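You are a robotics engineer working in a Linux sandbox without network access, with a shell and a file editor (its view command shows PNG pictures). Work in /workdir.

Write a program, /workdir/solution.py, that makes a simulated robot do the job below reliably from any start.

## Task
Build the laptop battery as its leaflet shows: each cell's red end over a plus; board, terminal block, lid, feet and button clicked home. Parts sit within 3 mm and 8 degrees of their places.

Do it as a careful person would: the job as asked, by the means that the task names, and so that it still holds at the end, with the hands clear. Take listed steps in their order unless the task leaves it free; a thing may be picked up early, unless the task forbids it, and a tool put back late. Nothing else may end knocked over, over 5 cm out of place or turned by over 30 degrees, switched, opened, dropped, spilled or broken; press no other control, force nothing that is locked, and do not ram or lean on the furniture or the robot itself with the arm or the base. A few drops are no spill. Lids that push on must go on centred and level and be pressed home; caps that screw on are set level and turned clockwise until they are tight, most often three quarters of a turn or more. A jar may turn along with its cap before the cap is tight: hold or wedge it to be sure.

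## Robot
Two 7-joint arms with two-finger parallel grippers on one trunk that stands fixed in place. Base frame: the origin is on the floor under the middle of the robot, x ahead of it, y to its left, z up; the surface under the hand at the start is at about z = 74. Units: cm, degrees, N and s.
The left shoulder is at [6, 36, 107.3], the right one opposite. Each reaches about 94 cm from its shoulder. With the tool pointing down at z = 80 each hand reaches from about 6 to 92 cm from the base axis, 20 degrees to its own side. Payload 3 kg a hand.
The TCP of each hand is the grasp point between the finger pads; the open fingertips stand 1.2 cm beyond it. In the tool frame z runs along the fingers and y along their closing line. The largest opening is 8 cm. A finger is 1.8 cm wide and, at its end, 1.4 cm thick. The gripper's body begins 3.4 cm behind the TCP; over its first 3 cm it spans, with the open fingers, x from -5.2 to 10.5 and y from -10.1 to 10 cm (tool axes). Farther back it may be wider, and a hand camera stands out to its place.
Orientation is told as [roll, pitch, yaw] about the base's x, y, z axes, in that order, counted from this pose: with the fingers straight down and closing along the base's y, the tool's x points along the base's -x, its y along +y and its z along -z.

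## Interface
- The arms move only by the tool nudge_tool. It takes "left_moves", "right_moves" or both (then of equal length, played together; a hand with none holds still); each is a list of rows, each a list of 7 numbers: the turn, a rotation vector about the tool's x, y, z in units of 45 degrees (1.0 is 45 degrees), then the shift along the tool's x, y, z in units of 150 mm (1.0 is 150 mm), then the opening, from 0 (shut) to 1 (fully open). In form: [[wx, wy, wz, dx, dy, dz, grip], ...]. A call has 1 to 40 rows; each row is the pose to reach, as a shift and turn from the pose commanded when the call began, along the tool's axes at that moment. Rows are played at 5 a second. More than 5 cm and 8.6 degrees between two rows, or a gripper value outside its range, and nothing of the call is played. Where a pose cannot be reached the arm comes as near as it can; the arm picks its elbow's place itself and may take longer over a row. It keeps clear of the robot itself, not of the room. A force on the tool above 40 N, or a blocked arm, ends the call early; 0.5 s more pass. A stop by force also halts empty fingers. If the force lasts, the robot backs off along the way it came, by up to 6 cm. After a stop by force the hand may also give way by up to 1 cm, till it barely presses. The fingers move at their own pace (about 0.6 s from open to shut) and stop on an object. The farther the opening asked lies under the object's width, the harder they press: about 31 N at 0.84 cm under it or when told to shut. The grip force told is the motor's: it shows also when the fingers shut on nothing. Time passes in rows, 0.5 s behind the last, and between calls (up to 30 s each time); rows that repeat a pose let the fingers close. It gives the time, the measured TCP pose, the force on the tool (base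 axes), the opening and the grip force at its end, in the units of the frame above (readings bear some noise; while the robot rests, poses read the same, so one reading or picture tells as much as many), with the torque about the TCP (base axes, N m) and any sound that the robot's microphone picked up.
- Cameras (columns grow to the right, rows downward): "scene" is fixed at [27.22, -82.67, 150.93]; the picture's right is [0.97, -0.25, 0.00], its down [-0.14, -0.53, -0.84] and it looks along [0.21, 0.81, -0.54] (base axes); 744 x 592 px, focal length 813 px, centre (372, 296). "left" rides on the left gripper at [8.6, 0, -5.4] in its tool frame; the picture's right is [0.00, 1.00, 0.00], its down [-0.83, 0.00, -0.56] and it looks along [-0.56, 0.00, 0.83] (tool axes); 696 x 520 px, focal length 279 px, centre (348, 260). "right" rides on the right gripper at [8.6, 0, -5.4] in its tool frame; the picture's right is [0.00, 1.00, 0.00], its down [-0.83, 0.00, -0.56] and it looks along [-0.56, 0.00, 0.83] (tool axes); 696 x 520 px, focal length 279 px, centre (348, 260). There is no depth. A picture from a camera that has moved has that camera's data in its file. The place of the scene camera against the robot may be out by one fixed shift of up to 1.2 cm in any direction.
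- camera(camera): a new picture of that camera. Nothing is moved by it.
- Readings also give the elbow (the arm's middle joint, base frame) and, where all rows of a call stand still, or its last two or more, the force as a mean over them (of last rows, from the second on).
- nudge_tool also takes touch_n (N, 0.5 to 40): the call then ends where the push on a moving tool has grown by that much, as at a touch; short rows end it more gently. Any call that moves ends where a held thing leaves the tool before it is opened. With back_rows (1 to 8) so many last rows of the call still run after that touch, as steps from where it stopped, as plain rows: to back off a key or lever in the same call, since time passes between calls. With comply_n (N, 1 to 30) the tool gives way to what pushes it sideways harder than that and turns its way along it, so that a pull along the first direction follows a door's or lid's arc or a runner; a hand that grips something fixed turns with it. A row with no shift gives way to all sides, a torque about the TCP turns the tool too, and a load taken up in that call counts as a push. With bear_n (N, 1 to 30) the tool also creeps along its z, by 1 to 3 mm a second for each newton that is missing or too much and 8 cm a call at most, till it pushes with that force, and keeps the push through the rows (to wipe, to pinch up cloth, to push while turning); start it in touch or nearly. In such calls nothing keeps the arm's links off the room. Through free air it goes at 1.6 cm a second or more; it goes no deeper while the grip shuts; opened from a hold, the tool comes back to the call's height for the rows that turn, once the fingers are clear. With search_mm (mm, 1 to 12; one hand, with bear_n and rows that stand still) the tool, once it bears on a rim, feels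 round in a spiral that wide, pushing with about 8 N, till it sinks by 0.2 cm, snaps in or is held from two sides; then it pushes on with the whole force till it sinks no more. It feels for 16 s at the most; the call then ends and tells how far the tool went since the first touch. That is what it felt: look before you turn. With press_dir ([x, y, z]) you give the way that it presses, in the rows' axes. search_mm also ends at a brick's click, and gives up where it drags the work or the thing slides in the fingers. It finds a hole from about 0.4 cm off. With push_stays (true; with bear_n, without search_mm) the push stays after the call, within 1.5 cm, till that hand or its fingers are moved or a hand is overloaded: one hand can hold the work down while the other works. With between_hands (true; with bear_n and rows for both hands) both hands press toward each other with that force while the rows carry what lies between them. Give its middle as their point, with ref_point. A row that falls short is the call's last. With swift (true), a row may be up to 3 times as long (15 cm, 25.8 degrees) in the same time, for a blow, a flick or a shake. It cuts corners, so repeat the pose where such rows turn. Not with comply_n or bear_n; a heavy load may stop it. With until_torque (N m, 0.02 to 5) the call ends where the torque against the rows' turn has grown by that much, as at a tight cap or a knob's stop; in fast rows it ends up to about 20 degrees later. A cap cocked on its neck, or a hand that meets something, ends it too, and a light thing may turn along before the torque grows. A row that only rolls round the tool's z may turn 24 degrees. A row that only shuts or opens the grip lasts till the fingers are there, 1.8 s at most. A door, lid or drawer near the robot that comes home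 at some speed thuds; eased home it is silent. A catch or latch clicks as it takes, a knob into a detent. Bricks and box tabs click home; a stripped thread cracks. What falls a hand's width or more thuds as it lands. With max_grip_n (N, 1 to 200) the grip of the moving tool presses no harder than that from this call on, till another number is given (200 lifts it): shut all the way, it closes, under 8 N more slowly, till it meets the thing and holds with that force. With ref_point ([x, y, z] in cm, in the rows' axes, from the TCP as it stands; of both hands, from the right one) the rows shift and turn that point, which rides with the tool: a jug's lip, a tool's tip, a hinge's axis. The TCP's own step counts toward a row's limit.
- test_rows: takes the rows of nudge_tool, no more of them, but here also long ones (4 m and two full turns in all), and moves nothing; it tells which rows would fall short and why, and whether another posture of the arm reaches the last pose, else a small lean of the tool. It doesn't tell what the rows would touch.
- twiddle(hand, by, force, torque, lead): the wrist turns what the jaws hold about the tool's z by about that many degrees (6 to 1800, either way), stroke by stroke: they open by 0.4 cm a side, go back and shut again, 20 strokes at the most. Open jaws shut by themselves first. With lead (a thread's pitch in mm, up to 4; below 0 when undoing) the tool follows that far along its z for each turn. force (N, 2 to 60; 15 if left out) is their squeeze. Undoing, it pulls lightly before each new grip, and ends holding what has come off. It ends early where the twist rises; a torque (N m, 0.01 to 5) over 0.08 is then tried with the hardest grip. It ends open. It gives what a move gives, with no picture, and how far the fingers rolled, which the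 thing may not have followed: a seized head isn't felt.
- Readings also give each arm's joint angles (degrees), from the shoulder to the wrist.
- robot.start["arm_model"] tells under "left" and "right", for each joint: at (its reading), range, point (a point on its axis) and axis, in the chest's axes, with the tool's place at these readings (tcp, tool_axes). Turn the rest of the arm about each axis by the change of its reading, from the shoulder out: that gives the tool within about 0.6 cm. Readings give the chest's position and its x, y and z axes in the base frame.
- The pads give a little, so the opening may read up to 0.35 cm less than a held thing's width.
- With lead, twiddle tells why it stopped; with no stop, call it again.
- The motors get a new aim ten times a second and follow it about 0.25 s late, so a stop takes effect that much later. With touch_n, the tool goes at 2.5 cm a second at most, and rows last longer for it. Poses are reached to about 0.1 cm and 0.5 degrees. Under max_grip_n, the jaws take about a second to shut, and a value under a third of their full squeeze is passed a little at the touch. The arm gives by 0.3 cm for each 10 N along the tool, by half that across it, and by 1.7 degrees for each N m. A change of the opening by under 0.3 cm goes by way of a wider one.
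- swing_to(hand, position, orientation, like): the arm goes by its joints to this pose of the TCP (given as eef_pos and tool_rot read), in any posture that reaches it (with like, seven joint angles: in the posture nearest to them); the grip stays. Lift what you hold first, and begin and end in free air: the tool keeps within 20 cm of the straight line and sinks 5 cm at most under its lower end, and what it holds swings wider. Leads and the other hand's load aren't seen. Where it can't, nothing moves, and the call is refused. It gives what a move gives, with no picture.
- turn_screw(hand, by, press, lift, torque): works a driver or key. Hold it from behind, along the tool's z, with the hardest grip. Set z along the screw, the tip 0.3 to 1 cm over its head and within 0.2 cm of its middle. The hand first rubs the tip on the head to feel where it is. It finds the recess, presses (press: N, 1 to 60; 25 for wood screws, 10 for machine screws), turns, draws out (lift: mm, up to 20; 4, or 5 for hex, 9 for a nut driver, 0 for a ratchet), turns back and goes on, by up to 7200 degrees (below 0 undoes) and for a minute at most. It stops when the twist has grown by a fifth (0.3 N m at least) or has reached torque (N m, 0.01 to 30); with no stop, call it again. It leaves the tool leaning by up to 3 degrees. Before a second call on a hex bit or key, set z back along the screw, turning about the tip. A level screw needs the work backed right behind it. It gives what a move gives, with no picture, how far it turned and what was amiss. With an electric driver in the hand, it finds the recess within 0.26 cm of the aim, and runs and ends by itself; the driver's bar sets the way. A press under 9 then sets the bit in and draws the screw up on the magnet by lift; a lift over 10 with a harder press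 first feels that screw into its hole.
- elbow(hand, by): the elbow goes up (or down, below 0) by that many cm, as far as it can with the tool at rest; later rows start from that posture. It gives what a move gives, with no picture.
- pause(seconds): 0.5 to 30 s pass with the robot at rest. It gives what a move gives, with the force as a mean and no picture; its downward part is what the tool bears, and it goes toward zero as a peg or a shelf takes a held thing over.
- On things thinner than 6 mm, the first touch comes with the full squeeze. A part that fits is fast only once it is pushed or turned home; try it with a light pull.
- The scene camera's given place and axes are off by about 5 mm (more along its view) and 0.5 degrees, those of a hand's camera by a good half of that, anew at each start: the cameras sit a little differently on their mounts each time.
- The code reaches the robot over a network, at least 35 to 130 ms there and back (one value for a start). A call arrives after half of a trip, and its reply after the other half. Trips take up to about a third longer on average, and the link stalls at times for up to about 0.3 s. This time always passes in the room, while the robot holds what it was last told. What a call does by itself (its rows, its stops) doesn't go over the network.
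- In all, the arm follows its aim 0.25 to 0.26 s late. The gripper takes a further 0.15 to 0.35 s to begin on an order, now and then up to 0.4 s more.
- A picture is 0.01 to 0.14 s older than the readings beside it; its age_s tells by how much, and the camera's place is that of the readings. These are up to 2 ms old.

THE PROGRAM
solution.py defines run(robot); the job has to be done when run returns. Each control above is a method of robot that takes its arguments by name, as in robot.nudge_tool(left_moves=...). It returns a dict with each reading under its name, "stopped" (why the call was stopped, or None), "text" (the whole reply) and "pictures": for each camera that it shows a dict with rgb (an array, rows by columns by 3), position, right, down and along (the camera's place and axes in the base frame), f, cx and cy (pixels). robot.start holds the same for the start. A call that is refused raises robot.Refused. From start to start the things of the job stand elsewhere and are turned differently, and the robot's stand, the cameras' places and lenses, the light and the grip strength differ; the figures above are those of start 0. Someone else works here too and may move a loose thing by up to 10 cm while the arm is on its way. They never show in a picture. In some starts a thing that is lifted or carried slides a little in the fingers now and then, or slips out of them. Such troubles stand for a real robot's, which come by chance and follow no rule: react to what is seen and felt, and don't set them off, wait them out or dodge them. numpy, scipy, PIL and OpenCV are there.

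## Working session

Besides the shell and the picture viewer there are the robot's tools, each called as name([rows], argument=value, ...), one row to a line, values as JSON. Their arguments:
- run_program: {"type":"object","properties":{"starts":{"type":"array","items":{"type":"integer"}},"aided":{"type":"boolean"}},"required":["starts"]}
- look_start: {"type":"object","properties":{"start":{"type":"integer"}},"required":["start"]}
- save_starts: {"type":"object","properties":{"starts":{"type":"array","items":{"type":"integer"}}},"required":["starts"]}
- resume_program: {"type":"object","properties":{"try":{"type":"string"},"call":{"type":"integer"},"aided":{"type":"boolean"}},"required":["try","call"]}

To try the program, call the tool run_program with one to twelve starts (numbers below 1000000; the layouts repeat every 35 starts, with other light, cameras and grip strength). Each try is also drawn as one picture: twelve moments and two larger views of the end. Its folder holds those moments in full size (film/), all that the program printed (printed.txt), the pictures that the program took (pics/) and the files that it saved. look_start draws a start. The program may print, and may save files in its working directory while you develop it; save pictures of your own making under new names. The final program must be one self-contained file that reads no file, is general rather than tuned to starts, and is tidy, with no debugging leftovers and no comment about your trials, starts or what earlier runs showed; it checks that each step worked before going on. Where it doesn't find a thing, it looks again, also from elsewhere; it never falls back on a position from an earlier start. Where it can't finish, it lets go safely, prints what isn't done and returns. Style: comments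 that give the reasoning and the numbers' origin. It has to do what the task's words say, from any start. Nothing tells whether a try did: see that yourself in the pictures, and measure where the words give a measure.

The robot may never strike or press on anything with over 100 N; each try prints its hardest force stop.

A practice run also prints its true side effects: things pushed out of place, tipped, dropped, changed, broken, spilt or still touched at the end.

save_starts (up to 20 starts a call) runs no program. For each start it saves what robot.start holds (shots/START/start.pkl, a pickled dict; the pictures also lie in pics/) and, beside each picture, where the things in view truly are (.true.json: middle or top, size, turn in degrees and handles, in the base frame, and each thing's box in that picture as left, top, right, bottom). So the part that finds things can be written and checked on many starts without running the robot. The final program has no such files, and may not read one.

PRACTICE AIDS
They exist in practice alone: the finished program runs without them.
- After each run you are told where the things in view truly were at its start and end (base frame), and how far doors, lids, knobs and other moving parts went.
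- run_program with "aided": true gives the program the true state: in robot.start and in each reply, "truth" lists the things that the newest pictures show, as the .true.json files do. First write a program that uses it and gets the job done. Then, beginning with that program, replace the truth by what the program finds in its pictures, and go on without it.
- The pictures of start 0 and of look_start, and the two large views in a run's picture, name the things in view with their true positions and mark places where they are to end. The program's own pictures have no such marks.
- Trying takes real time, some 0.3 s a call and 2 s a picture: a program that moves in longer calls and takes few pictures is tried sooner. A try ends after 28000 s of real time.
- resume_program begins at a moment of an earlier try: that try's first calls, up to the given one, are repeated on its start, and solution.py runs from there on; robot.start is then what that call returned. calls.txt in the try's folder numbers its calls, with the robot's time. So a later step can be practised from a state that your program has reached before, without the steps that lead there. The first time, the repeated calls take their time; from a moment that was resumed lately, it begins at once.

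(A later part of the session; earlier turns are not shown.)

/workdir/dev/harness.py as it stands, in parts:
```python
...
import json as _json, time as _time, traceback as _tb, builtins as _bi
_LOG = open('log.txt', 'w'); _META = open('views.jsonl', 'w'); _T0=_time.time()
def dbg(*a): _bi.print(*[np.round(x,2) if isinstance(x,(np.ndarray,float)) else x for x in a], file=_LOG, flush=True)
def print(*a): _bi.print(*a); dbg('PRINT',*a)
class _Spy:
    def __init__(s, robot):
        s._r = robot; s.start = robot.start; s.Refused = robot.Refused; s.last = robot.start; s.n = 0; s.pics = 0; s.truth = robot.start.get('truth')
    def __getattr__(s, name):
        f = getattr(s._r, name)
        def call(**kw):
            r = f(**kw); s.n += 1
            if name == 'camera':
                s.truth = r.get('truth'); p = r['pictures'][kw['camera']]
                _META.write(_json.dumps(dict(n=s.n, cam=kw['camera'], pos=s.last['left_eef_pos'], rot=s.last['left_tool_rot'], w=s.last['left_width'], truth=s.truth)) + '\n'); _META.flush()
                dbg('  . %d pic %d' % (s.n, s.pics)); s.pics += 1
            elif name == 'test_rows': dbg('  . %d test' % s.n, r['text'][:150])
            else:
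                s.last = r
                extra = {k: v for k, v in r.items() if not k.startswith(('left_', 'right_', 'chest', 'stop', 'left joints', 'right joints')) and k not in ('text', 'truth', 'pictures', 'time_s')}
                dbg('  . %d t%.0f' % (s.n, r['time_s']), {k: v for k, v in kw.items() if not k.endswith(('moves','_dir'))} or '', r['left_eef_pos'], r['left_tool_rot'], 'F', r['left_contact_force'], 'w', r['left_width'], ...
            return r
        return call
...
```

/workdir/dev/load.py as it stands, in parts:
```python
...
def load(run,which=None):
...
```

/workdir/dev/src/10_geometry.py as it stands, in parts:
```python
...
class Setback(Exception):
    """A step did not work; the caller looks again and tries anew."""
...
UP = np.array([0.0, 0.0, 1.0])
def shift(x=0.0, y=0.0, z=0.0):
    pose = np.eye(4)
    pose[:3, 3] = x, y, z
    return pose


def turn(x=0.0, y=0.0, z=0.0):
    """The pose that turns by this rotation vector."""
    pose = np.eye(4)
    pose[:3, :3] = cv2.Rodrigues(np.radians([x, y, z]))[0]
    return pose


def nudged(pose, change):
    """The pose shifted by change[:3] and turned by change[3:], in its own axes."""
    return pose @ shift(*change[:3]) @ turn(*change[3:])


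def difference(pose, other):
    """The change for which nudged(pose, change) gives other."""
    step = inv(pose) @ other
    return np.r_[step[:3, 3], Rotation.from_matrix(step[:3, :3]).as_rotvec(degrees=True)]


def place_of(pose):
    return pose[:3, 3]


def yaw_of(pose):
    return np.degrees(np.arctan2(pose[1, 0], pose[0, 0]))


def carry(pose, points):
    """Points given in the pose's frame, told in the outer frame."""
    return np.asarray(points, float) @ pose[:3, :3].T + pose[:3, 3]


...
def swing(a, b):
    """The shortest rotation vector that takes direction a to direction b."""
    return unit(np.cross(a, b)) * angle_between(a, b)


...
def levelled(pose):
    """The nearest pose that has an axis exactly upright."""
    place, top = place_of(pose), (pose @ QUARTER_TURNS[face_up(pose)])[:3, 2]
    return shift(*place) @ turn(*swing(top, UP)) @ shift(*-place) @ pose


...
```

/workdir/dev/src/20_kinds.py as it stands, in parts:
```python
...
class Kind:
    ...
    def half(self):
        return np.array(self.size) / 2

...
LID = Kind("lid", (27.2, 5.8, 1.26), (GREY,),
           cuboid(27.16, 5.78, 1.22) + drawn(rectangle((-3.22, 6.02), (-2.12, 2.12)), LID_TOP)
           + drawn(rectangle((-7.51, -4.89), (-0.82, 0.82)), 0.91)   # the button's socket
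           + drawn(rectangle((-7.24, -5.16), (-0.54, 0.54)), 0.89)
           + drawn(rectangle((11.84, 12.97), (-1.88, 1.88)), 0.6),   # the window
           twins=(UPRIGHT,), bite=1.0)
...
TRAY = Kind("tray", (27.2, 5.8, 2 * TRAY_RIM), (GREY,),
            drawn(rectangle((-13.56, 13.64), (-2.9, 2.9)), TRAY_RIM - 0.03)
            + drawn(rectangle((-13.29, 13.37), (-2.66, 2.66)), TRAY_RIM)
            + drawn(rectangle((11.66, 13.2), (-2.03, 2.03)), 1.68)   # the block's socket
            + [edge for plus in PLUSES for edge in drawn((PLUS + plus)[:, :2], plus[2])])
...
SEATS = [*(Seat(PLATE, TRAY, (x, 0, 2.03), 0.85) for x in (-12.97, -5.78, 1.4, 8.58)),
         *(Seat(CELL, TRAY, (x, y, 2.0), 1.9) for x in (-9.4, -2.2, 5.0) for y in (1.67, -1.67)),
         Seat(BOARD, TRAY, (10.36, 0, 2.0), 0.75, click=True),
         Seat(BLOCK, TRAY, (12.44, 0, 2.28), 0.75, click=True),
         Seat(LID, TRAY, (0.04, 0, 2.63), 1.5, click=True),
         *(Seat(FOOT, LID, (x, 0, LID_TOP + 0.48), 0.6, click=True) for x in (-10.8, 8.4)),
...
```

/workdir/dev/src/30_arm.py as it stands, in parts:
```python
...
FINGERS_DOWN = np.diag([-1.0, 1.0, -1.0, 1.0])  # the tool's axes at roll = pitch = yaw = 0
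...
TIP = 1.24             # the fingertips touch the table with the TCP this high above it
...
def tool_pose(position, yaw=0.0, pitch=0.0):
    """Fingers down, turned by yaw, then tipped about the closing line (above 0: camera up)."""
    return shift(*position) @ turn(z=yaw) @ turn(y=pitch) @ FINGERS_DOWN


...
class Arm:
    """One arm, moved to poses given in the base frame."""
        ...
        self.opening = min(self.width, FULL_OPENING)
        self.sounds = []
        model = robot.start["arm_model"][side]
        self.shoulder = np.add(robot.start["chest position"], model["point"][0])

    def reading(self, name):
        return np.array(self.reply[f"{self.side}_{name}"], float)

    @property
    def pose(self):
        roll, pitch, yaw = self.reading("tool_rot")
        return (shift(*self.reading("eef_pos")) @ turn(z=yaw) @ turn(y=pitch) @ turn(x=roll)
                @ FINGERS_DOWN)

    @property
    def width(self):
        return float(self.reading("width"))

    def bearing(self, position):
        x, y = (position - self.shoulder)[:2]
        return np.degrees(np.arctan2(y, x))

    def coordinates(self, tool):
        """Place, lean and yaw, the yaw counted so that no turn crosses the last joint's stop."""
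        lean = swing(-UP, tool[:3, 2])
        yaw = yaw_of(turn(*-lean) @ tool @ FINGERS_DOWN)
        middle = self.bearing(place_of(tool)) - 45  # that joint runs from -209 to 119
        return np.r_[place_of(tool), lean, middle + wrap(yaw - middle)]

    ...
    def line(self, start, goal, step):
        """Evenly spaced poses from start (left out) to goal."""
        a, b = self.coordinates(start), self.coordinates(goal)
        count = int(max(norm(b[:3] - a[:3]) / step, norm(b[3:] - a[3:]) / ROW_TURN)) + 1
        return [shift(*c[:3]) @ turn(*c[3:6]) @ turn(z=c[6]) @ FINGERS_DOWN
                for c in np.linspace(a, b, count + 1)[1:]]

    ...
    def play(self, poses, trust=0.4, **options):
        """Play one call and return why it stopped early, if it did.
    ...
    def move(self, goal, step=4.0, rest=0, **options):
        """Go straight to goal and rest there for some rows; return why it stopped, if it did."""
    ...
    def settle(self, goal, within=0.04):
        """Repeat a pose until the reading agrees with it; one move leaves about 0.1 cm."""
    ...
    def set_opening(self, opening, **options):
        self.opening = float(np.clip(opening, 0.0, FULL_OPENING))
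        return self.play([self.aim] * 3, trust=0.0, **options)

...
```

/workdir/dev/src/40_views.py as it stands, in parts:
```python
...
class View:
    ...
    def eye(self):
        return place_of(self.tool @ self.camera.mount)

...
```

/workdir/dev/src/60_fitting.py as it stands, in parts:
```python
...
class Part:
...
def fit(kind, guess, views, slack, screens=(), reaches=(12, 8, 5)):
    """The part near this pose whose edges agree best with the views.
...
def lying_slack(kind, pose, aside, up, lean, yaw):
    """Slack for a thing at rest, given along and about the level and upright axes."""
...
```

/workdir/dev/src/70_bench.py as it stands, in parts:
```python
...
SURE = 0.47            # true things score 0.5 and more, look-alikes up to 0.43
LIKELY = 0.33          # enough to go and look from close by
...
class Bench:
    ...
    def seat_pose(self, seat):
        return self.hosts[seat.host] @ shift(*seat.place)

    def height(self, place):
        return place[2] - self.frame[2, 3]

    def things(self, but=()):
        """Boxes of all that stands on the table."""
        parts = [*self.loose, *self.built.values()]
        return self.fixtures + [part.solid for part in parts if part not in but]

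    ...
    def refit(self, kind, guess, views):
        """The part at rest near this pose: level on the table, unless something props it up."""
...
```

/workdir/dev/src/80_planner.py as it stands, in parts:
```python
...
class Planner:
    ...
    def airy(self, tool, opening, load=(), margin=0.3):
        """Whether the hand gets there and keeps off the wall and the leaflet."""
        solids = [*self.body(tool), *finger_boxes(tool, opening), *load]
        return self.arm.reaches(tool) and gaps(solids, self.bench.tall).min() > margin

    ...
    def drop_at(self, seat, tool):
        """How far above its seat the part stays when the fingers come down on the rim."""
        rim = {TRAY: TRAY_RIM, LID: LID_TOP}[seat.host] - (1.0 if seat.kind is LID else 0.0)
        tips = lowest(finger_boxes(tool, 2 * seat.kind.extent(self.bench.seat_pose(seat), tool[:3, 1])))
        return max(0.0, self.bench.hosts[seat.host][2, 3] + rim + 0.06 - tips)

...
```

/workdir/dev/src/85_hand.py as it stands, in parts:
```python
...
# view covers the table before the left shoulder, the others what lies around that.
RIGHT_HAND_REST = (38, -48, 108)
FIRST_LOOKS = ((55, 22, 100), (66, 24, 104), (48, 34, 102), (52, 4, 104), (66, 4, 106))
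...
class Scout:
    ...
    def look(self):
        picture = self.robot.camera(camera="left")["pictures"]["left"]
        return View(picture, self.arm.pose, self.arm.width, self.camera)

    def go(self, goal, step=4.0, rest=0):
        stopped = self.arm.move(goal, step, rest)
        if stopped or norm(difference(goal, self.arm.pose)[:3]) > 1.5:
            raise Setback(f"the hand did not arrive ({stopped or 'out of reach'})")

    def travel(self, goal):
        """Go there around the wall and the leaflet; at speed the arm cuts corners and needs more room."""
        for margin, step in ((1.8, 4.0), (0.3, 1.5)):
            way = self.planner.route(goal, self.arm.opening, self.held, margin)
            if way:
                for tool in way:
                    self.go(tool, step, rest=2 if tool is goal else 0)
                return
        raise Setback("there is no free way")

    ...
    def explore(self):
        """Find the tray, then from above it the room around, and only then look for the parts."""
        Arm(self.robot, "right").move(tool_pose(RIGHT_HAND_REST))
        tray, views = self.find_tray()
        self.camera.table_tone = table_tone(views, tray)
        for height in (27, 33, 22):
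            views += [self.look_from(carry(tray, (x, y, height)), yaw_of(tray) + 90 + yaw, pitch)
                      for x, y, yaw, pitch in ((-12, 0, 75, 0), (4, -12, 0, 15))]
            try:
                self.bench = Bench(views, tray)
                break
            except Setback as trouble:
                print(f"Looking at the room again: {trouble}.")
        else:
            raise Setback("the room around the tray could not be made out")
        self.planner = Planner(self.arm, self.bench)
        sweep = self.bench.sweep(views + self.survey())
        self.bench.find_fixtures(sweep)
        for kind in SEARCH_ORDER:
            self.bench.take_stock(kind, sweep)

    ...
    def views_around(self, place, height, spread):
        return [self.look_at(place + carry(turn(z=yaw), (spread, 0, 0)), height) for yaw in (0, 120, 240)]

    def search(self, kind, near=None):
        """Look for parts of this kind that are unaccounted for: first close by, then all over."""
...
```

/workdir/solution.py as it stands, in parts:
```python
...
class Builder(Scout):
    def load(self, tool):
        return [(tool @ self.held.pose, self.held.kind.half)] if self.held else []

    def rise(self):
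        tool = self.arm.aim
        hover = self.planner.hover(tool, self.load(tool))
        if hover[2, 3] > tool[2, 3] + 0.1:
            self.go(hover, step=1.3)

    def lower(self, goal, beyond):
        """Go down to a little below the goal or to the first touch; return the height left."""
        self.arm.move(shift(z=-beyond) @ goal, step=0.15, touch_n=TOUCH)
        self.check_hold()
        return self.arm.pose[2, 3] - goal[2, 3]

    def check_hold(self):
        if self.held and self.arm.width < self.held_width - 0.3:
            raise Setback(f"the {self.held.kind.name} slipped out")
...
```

View /workdir/runs/011_start0/film.png

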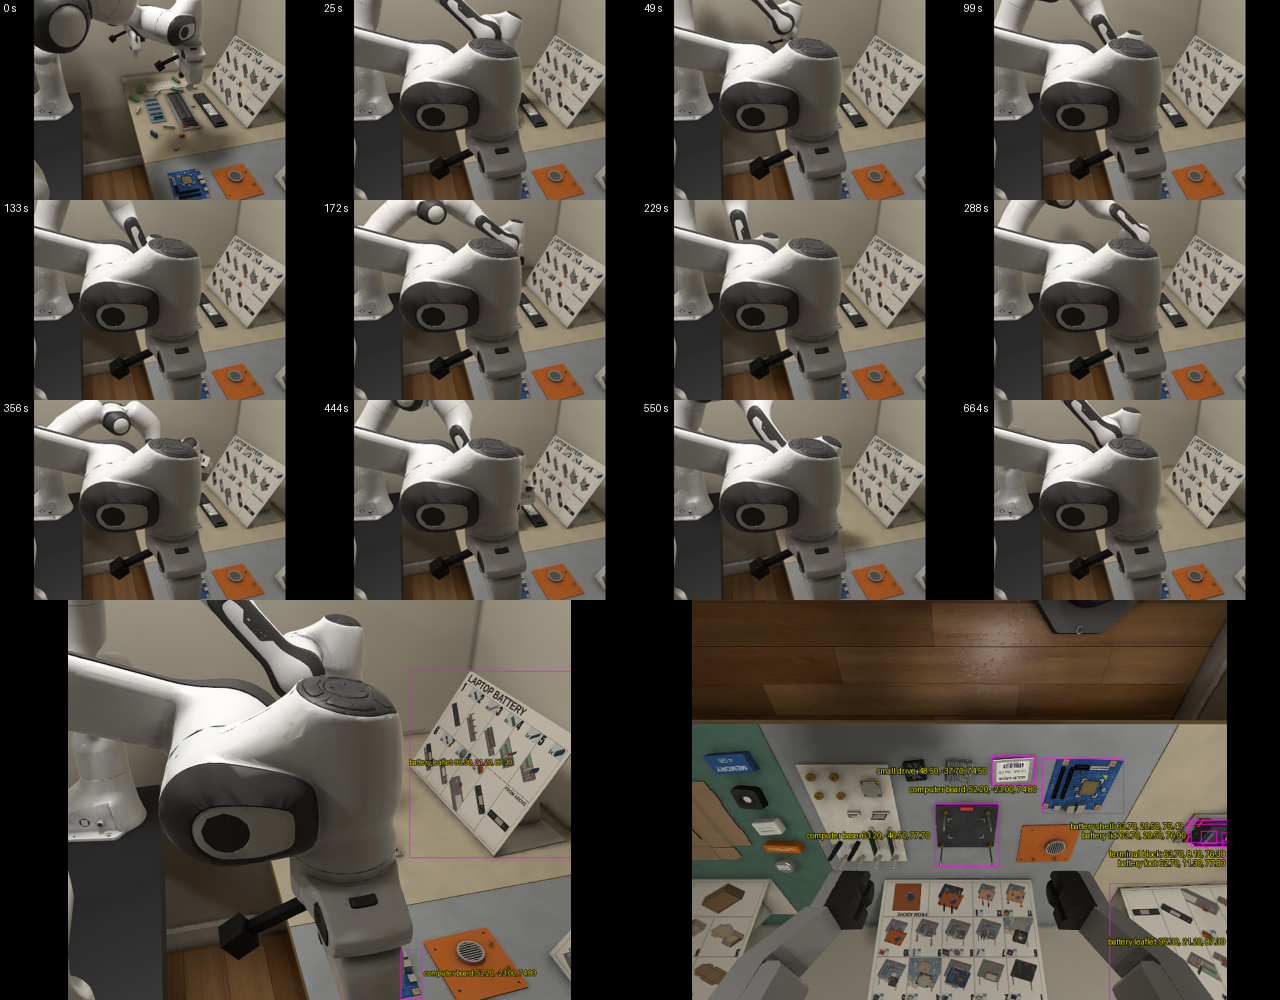

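```bash
cd /workdir && cat > dev/src/90_job.py <<'EOF'
# ---------------------------------------------------------------------------
# Building
# ---------------------------------------------------------------------------

TOUCH = 4.0            # N; well above the force reading's noise of about 0.5 N
PRESS = 26.0           # N; more than the catches need, and below the robot's own stop at 40 N
SETBACKS_PER_SEAT = 8


def pinched(pose, grip):
    """The part's pose in the tool's frame once the jaws have centred it and turned it into line."""
    in_line = turn(*swing(pose[:3, :3] @ grip.closing, (0, 1, 0))) @ pose
    return shift(y=-in_line[1, 3]) @ in_line


def held_slack(pose, scale):
    """Slack of a held part: it can slide along the pads and pivot between them."""
    slack = np.diag([0.12 * scale, 0.02, 0.12 * scale, 0.3, 2.5 * scale, 0.3])
    return np.column_stack([difference(pose, nudged(np.eye(4), change) @ pose) for change in slack])


class Builder(Scout):
    def lower(self, goal, beyond, force=TOUCH):
        """Go down to beyond the goal, or till the push is this hard; return the height left."""
        self.arm.move(shift(z=-beyond) @ goal, step=0.15, touch_n=force)
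        self.check_hold()
        return self.arm.pose[2, 3] - goal[2, 3]

    def check_hold(self):
        if self.held and self.arm.width < self.held_width - 0.3:
            raise Setback(f"the {self.held.kind.name} is not in the fingers")

    def plan(self, seat):
        bench, planner = self.bench, self.planner
        parts = [part for part in bench.loose if part.kind is seat.kind]
        for planning in (planner.to_seat, planner.to_table):
            plans = [planning(part, seat, bench.things(but=[part])) for part in parts]
            if any(plans):
                return min(filter(None, plans), key=lambda plan: plan.cost + 3 * (plan.part.score < SURE))
        raise Setback(f"there is no way to grip a {seat.kind.name}")

    def confirm(self, part):
        """Look at the part from right above; if it has been moved, find it again and say so."""
        slack = lying_slack(part.kind, part.pose, 0.15, 0.03, 1.0, 2.0)
        seen = fit(part.kind, part.pose, [self.look()], slack, self.bench.screens())
        dbg('CONFIRM', part.kind.name, difference(part.pose, seen.pose), seen.support, seen.tint)
        if seen.score > LIKELY and norm(seen.place - part.place) < 0.25:
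            part.pose = seen.pose
            return True
        self.bench.loose.remove(part)
        self.search(part.kind, part.place)
        return False

    def pick(self, part, grip):
        arm = self.arm
        tool = part.pose @ grip.tool
        above = shift(z=0.5 + part.kind.bite) @ tool
        self.go(above, step=1.5, rest=1)
        arm.settle(above, 0.08)
        if self.lower(tool, 0.0) > 0.3:
            raise Setback(f"the fingers met something beside the {part.kind.name}")
        arm.set_opening(0.0)
        self.bench.loose.remove(part)
        self.held, self.held_width = Part(part.kind, pinched(inv(arm.pose) @ part.pose, grip)), grip.width
        self.check_hold()
        self.held_width = arm.width
        self.rise()
        self.check_hold()

    def measure(self, seat):
        """See how the part lies in the fingers now, and where its host has got to."""
        bench, view, held = self.bench, self.look(), self.held
        pose = view.tool @ held.pose
        seen = fit(held.kind, pose, [view], held_slack(held.pose, 1))
        wide = fit(held.kind, pose, [view], held_slack(held.pose, 3), reaches=(24, 12, 8, 5))
        dbg('HELD', held.kind.name, place_of(inv(view.tool) @ seen.pose), difference(inv(held.pose), inv(seen.pose) @ view.tool), seen.support,
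            'wide', difference(inv(held.pose), inv(wide.pose) @ view.tool), wide.support)
        if wide.support > seen.support + 0.08:
            seen = wide
        if seen.support > LIKELY:
            held.pose = inv(view.tool) @ seen.pose
        if seat:
            host = bench.hosts[seat.host]
            screens = [seen.solid, *(part.solid for part in bench.built.values() if seat.host is TRAY)]
            found = fit(seat.host, host, [view], lying_slack(seat.host, host, 0.06, 0.01, 0, 0.2), screens, (8, 5))
            if found.support > LIKELY:
                bench.hosts[seat.host] = found.pose

    def release(self, spare):
        self.arm.set_opening(self.arm.width + spare)
        self.held = None
        self.rise()

    def insert(self, seat, twin):
        """Bring the held part down into its seat; return whether it went in."""
        arm = self.arm
        self.measure(seat)
        tool = self.bench.seat_pose(seat) @ twin @ inv(self.held.pose)
        tool = shift(z=self.planner.drop_at(seat, tool)) @ tool
        above = shift(z=seat.entry + 0.25) @ tool
        self.go(above, step=1.2, rest=1)
        arm.settle(above)
        left = self.lower(tool, 0.15)
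        dbg('LOWERED', seat.kind.name, left, arm.sounds)
        if left > 0.25 and not arm.clicked:
            arm.play([arm.aim] * 8, bear_n=8, search_mm=3, press_dir=(-UP @ arm.aim[:3, :3]).tolist())
            self.check_hold()
            left = arm.pose[2, 3] - tool[2, 3]
            dbg('SEARCHED', left, arm.sounds)
        if left > 0.35 and not arm.clicked:
            return False
        if seat.click and not arm.clicked:
            self.lower(arm.aim, 1.8, PRESS)
            dbg('PRESSED', arm.pose[2, 3] - tool[2, 3], arm.sounds)
        return True

    def press_home(self, seat):
        """Push on the part's top with the shut fingertips; return how far too high it then stands."""
        arm, pose = self.arm, self.bench.seat_pose(seat)
        top = carry(pose, (0, 0, seat.kind.half[2] + TIP))
        tools = [tool_pose(top, yaw_of(pose) + yaw) for yaw in (0, 180, 90)]
        tool = next(tool for tool in tools if self.planner.airy(tool, 0))
        arm.opening = 0.0
        self.travel(self.planner.hover(tool))
        self.go(shift(z=0.9) @ tool, step=1.2, rest=2)
        left = self.lower(tool, 1.5, PRESS if seat.click else 2 * TOUCH)
        dbg('FINGERTIP', seat.kind.name, left, arm.sounds)
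        self.rise()
        return left

    def build_in(self, plan, seat):
        arm, bench = self.arm, self.bench
        twin = inv(bench.seat_pose(seat)) @ plan.goal
        arm.sounds.clear()
        for _ in range(3):
            if self.insert(seat, twin):
                break
            self.rise()
        else:
            raise Setback(f"the {seat.kind.name} does not go in")
        self.release(0.45)
        if seat.click:
            self.press_home(seat)
        goal = bench.seat_pose(seat) @ twin
        seen = fit(seat.kind, goal, [self.look()], lying_slack(seat.kind, goal, 0.15, 0.15, 2, 2), bench.screens())
        dbg('SEATED', seat.kind.name, difference(goal, seen.pose), seen.support, seen.tint, arm.sounds)
        bench.built[seat] = Part(seat.kind, goal)
        if seat.kind is LID:
            bench.hosts[LID] = goal

    def set_down(self, plan):
        self.measure(None)
        tool = plan.goal @ inv(self.held.pose)
        self.go(shift(z=0.8) @ tool, step=1.2)
        self.lower(tool, 0.3)
        part = replace(plan.part, pose=levelled(self.arm.pose @ self.held.pose))
        self.release(1.2)
        views = self.views_around(part.place, 15, 3)
        self.bench.loose.append(self.bench.refit(part.kind, part.pose, views))
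        dbg('SETDOWN', difference(part.pose, self.bench.loose[-1].pose), self.bench.loose[-1].score)

    def step(self, seat):
        if not any(part.kind is seat.kind for part in self.bench.loose):
            self.search(seat.kind)
        plan = self.plan(seat)
        dbg('PLAN', seat.kind.name, plan.final, plan.cost, self.arm.coordinates(plan.part.pose @ plan.grip.tool), plan.grip.width)
        self.arm.opening = plan.grip.opening
        self.travel(self.planner.hover(plan.part.pose @ plan.grip.tool))
        if not self.confirm(plan.part):
            return
        self.pick(plan.part, plan.grip)
        tool = plan.goal @ inv(self.held.pose)
        self.travel(self.planner.hover(tool, self.load(tool)))
        self.check_hold()
        if plan.final:
            self.build_in(plan, seat)
        else:
            self.set_down(plan)

    def recover(self):
        if self.held:
            kind = self.held.kind
            self.release(1.0)
            self.search(kind, place_of(self.arm.pose) * [1, 1, 0] + self.bench.frame[2, 3] * UP)
        else:
            self.rise()


def run(robot):
    builder = Builder(robot)
    builder.explore()
    dbg('STOCK', ' '.join('%s %.2f' % (p.kind.name[-5:], p.score) for p in builder.bench.loose))
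    for seat in SEATS:
        for _ in range(5):
            try:
                builder.step(seat)
            except Setback as trouble:
                print(f"{seat.kind.name}: {trouble}")
                builder.recover()
            if seat in builder.bench.built:
                break
        else:
            break
    builder.travel(tool_pose(builder.planner.hub + 6 * UP))
    builder.look()


EOF
python - <<'EOF'
import re
p='dev/src/85_hand.py'; s=open(p).read()
s=s.replace('''    def travel(self, goal):
        """Go there around the wall and the leaflet; at speed the arm cuts corners and needs more room."""
''','''    def load(self, tool):
        return [(tool @ self.held.pose, self.held.kind.half)] if self.held else []

    def rise(self):
        """Straight up to the travelling height. After a push, the first move can fall short of it."""
        hover = self.planner.hover(self.arm.aim, self.load(self.arm.aim))
        for _ in range(3):
            if self.arm.pose[2, 3] > hover[2, 3] - 0.3:
                return
            stopped = self.arm.move(hover, step=1.3, rest=1)
            if stopped:
                raise Setback(f"the hand did not rise ({stopped})")

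    def travel(self, goal):
        """Go there around the wall and the leaflet; at speed the arm cuts corners and needs more room."""
        self.rise()
''')
s=s.replace("RIGHT_HAND_REST = (38, -48, 108)","RIGHT_HAND_REST = ((42, -40, 108), (18, -70, 108))")
s=s.replace('''        Arm(self.robot, "right").move(tool_pose(RIGHT_HAND_REST))
''','''        idle = Arm(self.robot, "right")
        for position in RIGHT_HAND_REST:
            idle.move(tool_pose(position))
''')
open(p,'w').write(s)
p='dev/src/30_arm.py'; s=open(p).read()
s=s.replace('''    def bearing(self, position):''','''    @property
    def clicked(self):
        """Whether a catch was heard to snap in, and not to pop out again since."""
        heard = " ".join(self.sounds)
        return heard.rfind("snap") > heard.rfind("pop")

    def bearing(self, position):''')
open(p,'w').write(s)
p='dev/harness.py'; s=open(p).read()
s=s.replace("_LOG = open(","np.set_printoptions(suppress=True, linewidth=200)\n_LOG = open(")
s=s.replace("""(r['stopped'] or '')[8:100], extra or '')
""","""(r['stopped'] or '')[8:100], extra or '', _near(r))
""")
s=s.replace("class _Spy:","""def _near(r):
    ro, pi, ya = r['left_tool_rot']; T = shift(*r['left_eef_pos']) @ turn(z=ya) @ turn(y=pi) @ turn(x=ro) @ FINGERS_DOWN
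    ts = [(norm(np.array(t['centre']) - place_of(T)), i, t) for i, t in enumerate(r.get('truth') or [])]
    if not ts or min(ts)[0] > 2.5: return ''
    t = min(ts)[2]
    return '| %s %s tilt %s' % (t['name'][-5:], np.round(carry(inv(T), t['centre']), 1), t['tilt'])
class _Spy:""")
open(p,'w').write(s)
EOF
./mk; cat dev/stats.py | head -30
```

```text
import json, pickle, numpy as np
def truth(s):
    seen={}
    for c in ['left','right','scene']:
        for t in json.load(open(f'shots/{s}/pics/000_{c}.true.json'))['things']:
            seen[(t['name'],tuple(t.get('centre',t.get('top',[]))))]=t
    return list(seen.values())
if __name__=='__main__':
    from collections import defaultdict
    A=defaultdict(list)
    for s in range(35):
        T=truth(s)
        d=pickle.load(open(f'shots/{s}/start.pkl','rb'))
        odd=[(t['name'].split()[-1],t['centre'][2],t['tilt']) for t in T if t['name']!='protection board' and (t['tilt']>0 or t['foot_top_z'][0]>74.05)]
        b=[t for t in T if t['name']=='protection board']
        l=[t for t in T if t['name']=='battery lid']
        print(s,len(T),'board',[(t['centre'],t['yaw']) for t in b],'lid',[(t['centre'][:2],t['yaw']) for t in l],odd)
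        for t in T: A[t['name']].append(t['centre'])
    for k,v in A.items():
        v=np.array(v); print(k,len(v),v.min(0),v.max(0))
```

run_program(starts=[1,2,3,4,5,6,7,9,11,12,17,25], aided=true)

```text
start 1: the simulator could not run this start; take another

start 2: the simulator could not run this start; take another

start 3: the simulator could not run this start; take another

start 4: the program ran to its end; ended at 1094 s after 546 calls; force stops 0; side effects: none; picture: runs/012_start4/film.png
truly, at the start (base frame, cm): battery cell middle [38.6, 50.0, 74.9], turned 85.0 degrees; battery cell middle [28.9, 22.5, 74.9], turned -103.0 degrees; battery cell middle [28.6, 39.0, 74.9], turned 93.0 degrees; battery cell middle [69.5, 42.8, 74.9], turned 131.0 degrees; battery cell middle [51.6, 33.1, 74.9], turned 11.0 degrees; battery cell middle [61.8, 23.1, 74.9], turned 36.0 degrees; contact plate middle [40.8, -3.8, 74.9], turned -166.0 degrees; contact plate middle [31.7, 7.6, 74.9], turned -5.0 degrees; contact plate middle [38.8, 32.1, 74.9], turned -140.0 degrees; contact plate middle [28.7, 0.1, 74.9], turned 179.0 degrees; protection board middle [38.0, 8.3, 75.4], turned -91.0 degrees; terminal block middle [60.5, 30.4, 75.2], turned -111.0 degrees; battery lid middle [60.1, 2.7, 74.9], turned 95.0 degrees; battery foot middle [55.2, 24.0, 74.5], turned -106.0 degrees; battery foot middle [47.8, -13.9, 74.5], turned 173.0 degrees; release button middle [53.5, -4.3, 74.6], turned -102.0 degrees
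truly, at the end (base frame, cm): terminal block middle [48.7, 3.1, 76.3], turned -90.0 degrees; battery lid middle [48.7, 15.5, 76.9], turned -90.0 degrees; battery foot middle [48.8, 7.1, 77.8], turned -92.0 degrees; battery foot middle [48.7, 26.3, 77.8], turned 157.0 degrees; release button middle [48.7, 21.7, 77.9], turned -90.0 degrees; battery shell middle [48.7, 15.5, 75.4], turned -90.0 degrees; slotted stand middle [38.1, 16.2, 74.6], turned -90.0 degrees; cell rest middle [48.2, 40.0, 74.3], turned -90.0 degrees; battery leaflet middle [78.8, 13.9, 87.3], turned -87.0 degrees; parts stand middle [46.2, -76.0, 74.7], turned -90.0 degrees
Looking at the room again: an edge of the table is not in view.
contact plate: the contact plate does not go in
cell: the hand did not rise (stopped in row 2 (left hand): the arm was blocked (forearm on something outside); the commanded pose is now the measured one)
lid: the lid does not go in

start 5: the simulator could not run this start; take another

start 6: the simulator could not run this start; take another

start 7: the simulator could not run this start; take another

start 9: the simulator could not run this start; take another

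start 11: the simulator could not run this start; take another

start 12: the simulator could not run this start; take another

start 17: the simulator could not run this start; take another

start 25: the simulator could not run this start; take another
```

```bash
cd /workdir; ls -d runs/012*; ls runs/012_start1 2>/dev/null; df -h . | tail -1; du -sh runs; tail -1 runs/012_start4/log.txt; grep -v '^  \. ' runs/012_start4/log.txt | grep -v '     truth' | cut -c1-200
```

```text
runs/012_start1
runs/012_start11
runs/012_start12
runs/012_start17
runs/012_start2
runs/012_start25
runs/012_start3
runs/012_start4
runs/012_start5
runs/012_start6
runs/012_start7
runs/012_start9
log.txt
pics
printed.txt
solution.py
views.jsonl
/dev/vda        252G  2.2G   79G   3% /
590M	runs
REAL 2079 cpu 108
PRINT Looking at the room again: an edge of the table is not in view.
STOCK lid 0.79 cell 0.74 cell 0.72 cell 0.71 cell 0.70 cell 0.69 cell 0.65 block 0.56 utton 0.63 board 0.63 foot 0.69 foot 0.62 plate 0.63 plate 0.62 plate 0.57 plate 0.52
PLAN contact plate True 0.28 [ 38.81  32.08  76.16   0.07  -0.04   0.   -49.81] 0.48
CONFIRM contact plate [ 0.    0.    0.01 -0.83 -0.38 -0.28] 0.63 0.97
HELD contact plate [-0.09 -0.02  1.24] [ 0.01  0.02  0.03 -0.08 -0.33  0.11] 0.51 wide [-0.46  0.    0.47  0.06 -6.13 -0.09] 0.62
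LOWERED contact plate 0.65 []
SEARCHED 0.11 []
SEATED contact plate [0.   0.3  0.18 0.2  0.82 0.05] 0.64 0.97 []
PLAN contact plate True 0.42 [ 40.8   -3.78  76.18   0.02  -0.12   0.   -76.17] 0.48
CONFIRM contact plate [ 0.01 -0.02  0.01 -0.27 -0.39  0.22] 0.68 0.93
HELD contact plate [ 0.02 -0.01  1.18] [-0.01  0.01  0.05  0.05 -0.08 -0.04] 0.38 wide [-0.27  0.    0.3  -0.11 -3.41 -0.02] 0.5
LOWERED contact plate 0.7 []
SEARCHED -0.01 []
SEATED contact plate [ 0.07  0.22  0.04 -0.12 -4.83  0.46] 0.55 0.96 []
PLAN contact plate True 0.5 [ 28.74   0.04  76.17  -0.01   0.02   0.   -91.12] 0.48
CONFIRM contact plate [-0.02  0.02  0.01  0.01  0.05  0.32] 0.62 0.95
HELD contact plate [ 0.19 -0.01  1.27] [-0.05  0.01  0.09 -0.02 -0.41 -0.01] 0.49 wide [-0.22  0.01  0.26 -0.04 -2.98  0.01] 0.56
LOWERED contact plate 0.06 []
SEATED contact plate [ 0.07 -0.    0.04 -0.35  1.16  0.74] 0.58 0.96 []
PLAN contact plate True 0.47 [ 31.65   7.63  76.21  -0.     0.28   0.   -95.49] 0.48
CONFIRM contact plate [-0.02 -0.01  0.01 -0.45  0.24 -0.69] 0.47 0.97
HELD contact plate [-0.04 -0.01  1.31] [-0.03  0.01 -0.01 -0.03  0.25  0.12] 0.47 wide [-0.47  0.    0.41  0.07 -5.72 -0.12] 0.58
LOWERED contact plate 0.7 []
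SEARCHED 0.5 []
HELD contact plate [ 0.5  -0.    0.78] [-0.03 -0.    0.08 -0.07  1.9   0.02] 0.57 wide [-0.06 -0.    0.11 -0.07  1.88  0.02] 0.57
LOWERED contact plate 0.65 []
SEARCHED 0.4 []
HELD contact plate [ 0.54 -0.    0.71] [-0.06 -0.    0.08 -0.08  1.58  0.08] 0.59 wide [ 0.03 -0.   -0.01 -0.07  3.3   0.08] 0.6
LOWERED contact plate 0.83 []
SEARCHED 0.37 []
PRINT contact plate: the contact plate does not go in
PLAN contact plate True 0.0 [  48.52    6.53   78.11    0.72    1.67   -0.   -180.57] 0.48
CONFIRM contact plate [-0.01  0.06  0.03 -0.66 -0.25 -0.21] 0.5 0.95
HELD contact plate [ 0.22 -0.01  1.15] [-0.16  0.01  0.12 -0.11 -0.7  -0.02] 0.54 wide [-0.16  0.    0.24 -0.17 -3.24 -0.01] 0.55
LOWERED contact plate 0.93 []
SEARCHED 0.05 []
SEATED contact plate [-0.02  0.01  0.03 -0.29 -0.46 -1.4 ] 0.56 0.97 []
PLAN cell True 0.75 [  61.71   23.13   75.72    0.07   -0.09    0.   -143.69] 1.8
CONFIRM cell [ 0.04 -0.03  0.02 -0.   -0.28 -0.05] 0.77 0.88
HELD cell [0.09 0.01 0.73] [-0.09 -0.01  0.08  0.02 -0.56 -0.08] 0.64 wide [-0.1  -0.    0.08  0.01 -0.6  -0.09] 0.63
LOWERED cell -0.01 []
SEATED cell [ 0.23 -0.03  0.35 -0.   -1.53  0.17] 0.71 0.95 []
PLAN cell True 1.28 [38.53 49.07 75.72  0.11 -0.01  0.   85.6 ] 1.8
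CONFIRM cell [ 0.01  0.01  0.02 -0.   -0.29 -0.15] 0.68 0.98
HELD cell [-0.67  0.01  0.75] [-0.15 -0.01  0.1   0.02 -1.09 -0.07] 0.64 wide [-0.17 -0.01  0.12  0.03 -1.23 -0.03] 0.65
LOWERED cell -0.02 []
SEATED cell [-0.18  0.05  0.35  0.    1.7  -0.22] 0.71 0.81 []
PLAN cell False 10.0 [ 51.55  33.11  75.47   0.01  -0.04   0.   100.83] 6.5
CONFIRM cell [-0.02  0.01  0.04  0.   -0.57 -0.22] 0.8 0.97
HELD cell [0.04 0.03 0.62] [-0.07 -0.02  0.02  0.3  -0.7  -0.09] 0.82 wide [-0.06 -0.02  0.02  0.29 -1.51 -0.07] 0.81
SETDOWN [ 0.   -0.01 -0.03  0.    0.01  0.62] 0.82
PLAN cell True 1.11 [36.62 -1.38 75.71 -0.    0.    0.   41.03] 1.8
CONFIRM cell [-0.02  0.01  0.01  0.   -0.33 -0.  ] 0.74 0.97
HELD cell [-0.07  0.01  0.88] [ 0.02 -0.01 -0.02  0.01  0.59 -0.08] 0.55 wide [-0.12  0.01  0.13 -0.02 -1.18  0.07] 0.62
LOWERED cell -0.03 []
SEATED cell [-0.24 -0.09  0.25  0.    1.38 -0.22] 0.68 0.84 []
PLAN cell False 10.0 [ 69.47  42.84  75.71  -0.    -0.     0.   -49.03] 1.8
CONFIRM cell [-0.03  0.01  0.04 -0.   -0.17 -0.04] 0.75 0.93
HELD cell [ 0.11 -0.    0.8 ] [-0.02  0.    0.02 -0.01 -0.42  0.24] 0.72 wide [-0.03  0.    0.03 -0.01 -0.43  0.22] 0.73
SETDOWN [-0.09  0.07 -0.06 -0.    0.   -0.04] 0.79
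PLAN cell True 0.18 [  68.1    42.42   75.72    0.     -0.      0.   -109.4 ] 1.8
CONFIRM cell [-0.01  0.01  0.01  0.   -0.08  0.15] 0.71 0.89
HELD cell [0.11 0.01 0.68] [-0.12 -0.01  0.08  0.01 -0.91 -0.11] 0.58 wide [-0.13 -0.01  0.09  0.02 -0.92 -0.05] 0.56
LOWERED cell -0.0 []
SEATED cell [-0.25  0.04  0.3   0.    1.82  0.43] 0.72 0.84 []
PLAN cell False 11.5 [ 29.04  22.51  75.64   4.1   17.53  -0.   -13.08] 6.5
CONFIRM cell [-0.03 -0.    0.03 -0.    0.02 -0.14] 0.86 0.97
HELD cell [-0.1   0.02  0.75] [ 0.   -0.02  0.   -0.04 -0.04  0.1 ] 0.83 wide [-0.04 -0.02 -0.01 -0.06  3.8   0.13] 0.84
SETDOWN [-0.01  0.01 -0.02 -0.    0.01  0.1 ] 0.78
PLAN cell True 0.29 [  30.72   -1.34   75.72    0.01   -0.      0.   -103.23] 1.8
CONFIRM cell [-0.02  0.    0.02  0.   -0.16 -0.22] 0.68 0.98
HELD cell [ 0.08 -0.01  0.6 ] [-0.12  0.    0.09 -0.01 -1.13  0.18] 0.69 wide [-0.12  0.01  0.1  -0.01 -1.16  0.16] 0.68
LOWERED cell -0.02 []
SEATED cell [-0.17 -0.07  0.27 -0.    1.14  0.04] 0.72 0.82 []
PLAN cell False 12.08 [  28.72   38.94   75.64   -1.28   24.97    0.   -176.73] 6.5
CONFIRM cell [ 0.06  0.04  0.04 -0.   -0.37 -0.2 ] 0.77 0.91
HELD cell [0.27 0.02 0.79] [-0.07 -0.02  0.03  0.04  0.34  0.07] 0.84 wide [-0.08 -0.02  0.03  0.04  0.46  0.07] 0.84
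PRINT cell: the hand did not rise (stopped in row 2 (left hand): the arm was blocked (forearm on something outside); the commanded pose is now the measured one)
PLAN cell True 0.4 [  68.04   42.24   75.72   -0.03    0.01    0.   -116.9 ] 1.8
CONFIRM cell [ 0.01  0.05  0.01 -0.    0.18  0.12] 0.73 0.87
HELD cell [0.11 0.01 0.64] [-0.13 -0.01  0.11  0.01 -0.7   0.01] 0.65 wide [-0.14 -0.01  0.12  0.02 -0.84  0.03] 0.65
LOWERED cell -0.01 []
SEATED cell [-0.19  0.02  0.3   0.    1.8   0.17] 0.73 0.84 []
PLAN board True 0.0 [ 38.03   8.3   76.75   0.17   0.73  -0.   -90.55] 4.4
CONFIRM board [ 0.   -0.    0.01  0.31  0.24 -0.63] 0.75 0.51
HELD board [0.   0.01 1.48] [-0.04 -0.01 -0.    0.04  2.68  0.06] 0.46 wide [-0.06 -0.01  0.    0.04  3.04  0.03] 0.46
LOWERED board 0.46 []
SEARCHED 0.0 ['snap']
FINGERTIP board 0.0 ['snap']
SEATED board [-0.06  0.    0.08 -0.36 -2.08  0.19] 0.64 0.51 ['snap']
PLAN terminal block True 0.12 [  60.42   30.4    76.49    0.08   -0.04    0.   -110.76] 3.6
CONFIRM terminal block [-0.07 -0.01 -0.02  0.    0.79 -0.21] 0.67 0.87
HELD terminal block [ 0.08 -0.01  1.21] [-0.04  0.    0.04 -0.04  0.48 -0.01] 0.66 wide [-0.16  0.01  0.09 -0.02  2.82 -0.03] 0.71
LOWERED terminal block -0.01 ['snap']
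FINGERTIP terminal block 0.07 ['snap']
SEATED terminal block [ 0.08  0.02  0.    0.31 -1.14 -0.3 ] 0.6 0.93 ['snap']
PLAN lid True 2.72 [  60.7    -3.43   76.56   -0.09   -0.12    0.   -174.74] 2.62
CONFIRM lid [-0.01  0.01  0.01  0.01 -0.19 -0.  ] 0.8 0.93
HELD lid [0.03 0.01 1.93] [-0.01 -0.01  0.01  0.01  0.28 -0.24] 0.41 wide [-0.   -0.01  0.   -0.    0.29 -0.24] 0.41
LOWERED lid 0.72 []
SEARCHED 0.71 []
HELD lid [0.04 0.03 1.9 ] [-0.01 -0.01  0.03  0.37 -0.07  0.28] 0.45 wide [-0.   -0.01  0.03  0.33 -0.07  0.24] 0.44
LOWERED lid 0.86 []
SEARCHED 0.77 []
HELD lid [0.04 0.06 1.91] [-0.    0.   -0.02  0.9  -0.03 -0.1 ] 0.4 wide [ 0.04  0.   -0.15  0.43 -5.62 -0.04] 0.36
LOWERED lid 0.8 []
SEARCHED 0.77 []
PRINT lid: the lid does not go in
PLAN lid True 0.25 [ 48.64   9.3   78.1    1.32  -0.38   0.   -89.8 ] 5.8
CONFIRM lid [-0.03 -0.02  0.02 -0.3  -0.1  -0.03] 0.87 0.91
HELD lid [ 0.01 -0.    0.9 ] [ 0.04  0.    0.01  0.04  0.01 -0.07] 0.87 wide [ 0.04  0.    0.01  0.03  0.   -0.07] 0.87
LOWERED lid 0.13 []
PRESSED 0.03 ['snap']
FINGERTIP lid 0.03 ['snap']
SEATED lid [ 0.03  0.04  0.02 -0.04  0.03 -0.08] 0.9 0.82 ['snap']
PLAN foot True 0.04 [ 47.85 -13.92  75.47  -0.01  -0.01   0.   -89.85] 1.6
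CONFIRM foot [-0.01 -0.03 -0.   -0.32 -0.22 -0.  ] 0.71 0.92
HELD foot [ 0.08 -0.01  1.21] [-0.04  0.01  0.02 -0.03  0.15  0.  ] 0.59 wide [-0.04  0.    0.03 -0.02  0.05  0.  ] 0.57
LOWERED foot -0.01 ['snap']
FINGERTIP foot 0.06 ['snap']
SEATED foot [ 0.01  0.04  0.02 -0.04  0.65 -0.  ] 0.57 0.82 ['snap']
PLAN foot True 0.25 [ 55.21  24.04  75.47  -0.01  -0.01   0.   -14.85] 1.6
CONFIRM foot [ 0.02 -0.   -0.   -0.01 -0.15 -0.  ] 0.71 0.95
HELD foot [-0.04  0.    1.05] [ 0.   -0.    0.01  0.02  0.43  0.  ] 0.59 wide [ 0.03  0.   -0.01  0.01  0.9  -0.  ] 0.61
LOWERED foot -0.05 ['snap']
FINGERTIP foot 0.05 ['snap']
SEATED foot [ 0.01  0.08  0.   -1.32 -1.01  0.  ] 0.41 0.88 ['snap']
PLAN button True 0.07 [  53.55   -4.3    75.74   -0.     -0.03    0.   -102.14] 1.0
CONFIRM button [-0.1   0.07 -0.   -0.04 -0.94 -0.33] 0.69 0.5
HELD button [ 0.05 -0.    1.07] [-0.08  0.    0.11 -0.02  0.23  0.02] 0.51 wide [-0.24 -0.    0.25 -0.02 -3.1   0.02] 0.61
LOWERED button 0.29 []
SEARCHED 0.12 ['snap']
FINGERTIP button 0.02 ['snap']
SEATED button [ 0.06 -0.01  0.07 -0.17 -0.88  0.27] 0.45 0.86 ['snap']
REAL 2079 cpu 108
```

```bash
cd /workdir && for d in runs/012_*; do echo "$d $(wc -l < $d/log.txt) $(stat -c %y $d/log.txt | cut -c12-19) pics $(ls $d/pics | wc -l) | $(grep -c SEATED $d/log.txt) | $(tail -1 $d/log.txt | cut -c1-150)"; cat $d/printed.txt | cut -c1-160; done; ps aux | head -20; free -g
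```

```text
runs/012_start1 49 15:14:46 pics 50 | 0 |   . 46 pic 21
Looking at the room again: an edge of the table is not in view.
runs/012_start11 43 15:14:13 pics 46 | 0 |   . 42 pic 19
runs/012_start12 43 15:14:15 pics 46 | 0 |   . 42 pic 19
runs/012_start17 49 15:14:53 pics 50 | 0 |      truth battery cell [35.1 60.5 75.2] uvz [-24.94 -13.62   1.18] yaw 6.0 tilt 6 tool [-1.43 -1.56 15.5 ] held 
Looking at the room again: an edge of the table is not in view.
runs/012_start2 48 15:14:45 pics 50 | 0 |   . 46 pic 21
Looking at the room again: an edge of the table is not in view.
runs/012_start25 45 15:14:21 pics 46 | 0 |   . 42 pic 19
runs/012_start3 44 15:14:14 pics 46 | 0 |   . 42 pic 19
runs/012_start4 772 15:47:34 pics 234 | 16 | REAL 2079 cpu 108
Looking at the room again: an edge of the table is not in view.
contact plate: the contact plate does not go in
cell: the hand did not rise (stopped in row 2 (left hand): the arm was blocked (forearm on something outside); the commanded pose is now the measured one)
lid: the lid does not go in
runs/012_start5 48 15:14:43 pics 50 | 0 |   . 46 pic 21
Looking at the room again: an edge of the table is not in view.
runs/012_start6 43 15:13:54 pics 46 | 0 |   . 42 pic 19
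runs/012_start7 44 15:13:59 pics 46 | 0 |   . 42 pic 19
runs/012_start9 44 15:13:57 pics 46 | 0 |   . 42 pic 19
USER       PID %CPU %MEM    VSZ   RSS TTY      STAT START   TIME COMMAND
root         1  0.4  0.3  65572 13480 ?        S<Ll 13:25   0:36 /process_api --firecracker-init --addr 0.0.0.0:2024 --max-ws-buffer-size 32768 --block-local-connections --log-vsock-port 5002 --control-vsock-port 5001 --listen-vsock-port 2024 --tcp-readiness-only --auth-required
root         2  0.0  0.0      0     0 ?        S    13:25   0:00 [kthreadd]
root         3  0.0  0.0      0     0 ?        S    13:25   0:00 [pool_workqueue_release]
root         4  0.0  0.0      0     0 ?        I<   13:25   0:00 [kworker/R-rcu_gp]
root         5  0.0  0.0      0     0 ?        I<   13:25   0:00 [kworker/R-sync_wq]
root         6  0.0  0.0      0     0 ?        I<   13:25   0:00 [kworker/R-kvfree_rcu_reclaim]
root         7  0.0  0.0      0     0 ?        I<   13:25   0:00 [kworker/R-slub_flushwq]
root         8  0.0  0.0      0     0 ?        I<   13:25   0:00 [kworker/R-netns]
root        10  0.0  0.0      0     0 ?        I<   13:25   0:00 [kworker/0:0H-kblockd]
root        13  0.0  0.0      0     0 ?        I<   13:25   0:00 [kworker/R-mm_percpu_wq]
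root        14  0.0  0.0      0     0 ?        S    13:25   0:00 [ksoftirqd/0]
root        15  0.0  0.0      0     0 ?        I    13:25   0:01 [rcu_preempt]
root        16  0.0  0.0      0     0 ?        S    13:25   0:00 [rcu_exp_par_gp_kthread_worker/0]
root        17  0.0  0.0      0     0 ?        S    13:25   0:00 [rcu_exp_gp_kthread_worker]
root        18  0.0  0.0      0     0 ?        S    13:25   0:00 [migration/0]
root        19  0.0  0.0      0     0 ?        I<   13:25   0:00 [kworker/R-vmap_drain]
root        20  0.0  0.0      0     0 ?        I<   13:25   0:00 [kworker/R-vmap_drain_helpers]
root        21  0.0  0.0      0     0 ?        S    13:25   0:00 [cpuhp/0]
root        22  0.0  0.0      0     0 ?        S    13:25   0:00 [cpuhp/1]
               total        used        free      shared  buff/cache   available
Mem:               3           0           3           0           0           3
Swap:              0           0           0
```

```bash
cd /workdir && dmesg 2>/dev/null | grep -i -E 'oom|killed' | tail -5; free -m; cat dev/t_guess.py; ls -la --time-style=full-iso runs/012_start4/pics | awk '{print $7,$9}' | grep left.png | sed -n 18,30p; ls -la --time-style=full-iso runs/012_start1 runs/012_start6
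```

```text
               total        used        free      shared  buff/cache   available
Mem:            3984         315        3695          13         193        3668
Swap:              0           0           0
exec(open('dev/load.py').read())
ims=[]
for run in SURVEYS[int(sys.argv[1])::2]:
    tray,V=load(run); s=start_of(run); T=[(*true_pose(t),t) for t in truth(s)]
    line='%2d'%s; t0=time.time()
    try: B=Bench(V[:7],tray)
    except Setback as e: print(s,e); B=Bench(V,tray)
    line+=' %.1f %.1f %.1f'%(B.left,B.right,B.near)
    S=B.sweep(V); B.find_fixtures(S); line+=' fx%d'%len(B.trivets)
    for k in (LID,CELL,BLOCK,BUTTON,BOARD,FOOT,PLATE):
        mine=[(P,t) for kk,P,t in T if kk is k]
        G=B.take_stock(k,S)
        line+=' |'+k.name.split()[-1]
        for P,t in mine:
            hit=[i for i,g in enumerate(G) if norm(g.place-place_of(P))<0.25]
            line+=' %.2f'%(G[hit[0]].score) if hit else ' MISS'
            if not hit and G:
                g=min(G,key=lambda g:norm(g.place-place_of(P))); print(s,t,carry(inv(tray),place_of(P)).round(1),g.place.round(2),g.score)
                ims+=[overlay(v,k,g.pose,others=[P]) for v in nearest_views(V,g.place,4)]
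    print(line.replace(' 0.',' .'),round(time.time()-t0),flush=True)
if ims: cv2.imwrite('out/%s.png'%'ab'[int(sys.argv[1])],montage(ims[:40],8))
00:00:00.000000000 044_left.png
00:00:00.000000000 047_left.png
00:00:00.000000000 049_left.png
00:00:00.000000000 051_left.png
00:00:00.000000000 054_left.png
00:00:00.000000000 056_left.png
00:00:00.000000000 058_left.png
00:00:00.000000000 069_left.png
00:00:00.000000000 083_left.png
00:00:00.000000000 086_left.png
00:00:00.000000000 096_left.png
00:00:00.000000000 104_left.png
00:00:00.000000000 107_left.png
runs/012_start1:
total 156
drwxr-xr-x  4 agent agent  4096 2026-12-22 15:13:34.319574257 +0000 .
drwxr-xr-x 33 agent agent  4096 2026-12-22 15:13:42.075574628 +0000 ..
drwxr-xr-x  2 agent agent  4096 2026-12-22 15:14:46.851577725 +0000 .link
-rw-r--r--  1 agent agent  3385 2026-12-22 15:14:46.907577727 +0000 log.txt
drwxr-xr-x  2 agent agent  4096 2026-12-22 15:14:46.837934130 +0000 pics
-rw-r--r--  1 agent agent    64 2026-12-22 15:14:08.015575868 +0000 printed.txt
-rw-r--r--  1 agent agent 79783 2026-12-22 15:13:33.260320791 +0000 solution.py
-rw-r--r--  1 agent agent 49605 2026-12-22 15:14:46.907577727 +0000 views.jsonl

runs/012_start6:
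total 148
drwxr-xr-x  4 agent agent  4096 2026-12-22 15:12:54.511572354 +0000 .
drwxr-xr-x 33 agent agent  4096 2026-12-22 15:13:42.075574628 +0000 ..
drwxr-xr-x  2 agent agent  4096 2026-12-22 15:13:54.364292668 +0000 .link
-rw-r--r--  1 agent agent  2912 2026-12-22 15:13:54.375575216 +0000 log.txt
drwxr-xr-x  2 agent agent  4096 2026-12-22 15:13:54.363567367 +0000 pics
-rw-r--r--  1 agent agent     0 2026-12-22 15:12:53.955519902 +0000 printed.txt
-rw-r--r--  1 agent agent 79783 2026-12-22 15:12:53.427631206 +0000 solution.py
-rw-r--r--  1 agent agent 45200 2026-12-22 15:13:54.375575216 +0000 views.jsonl
```

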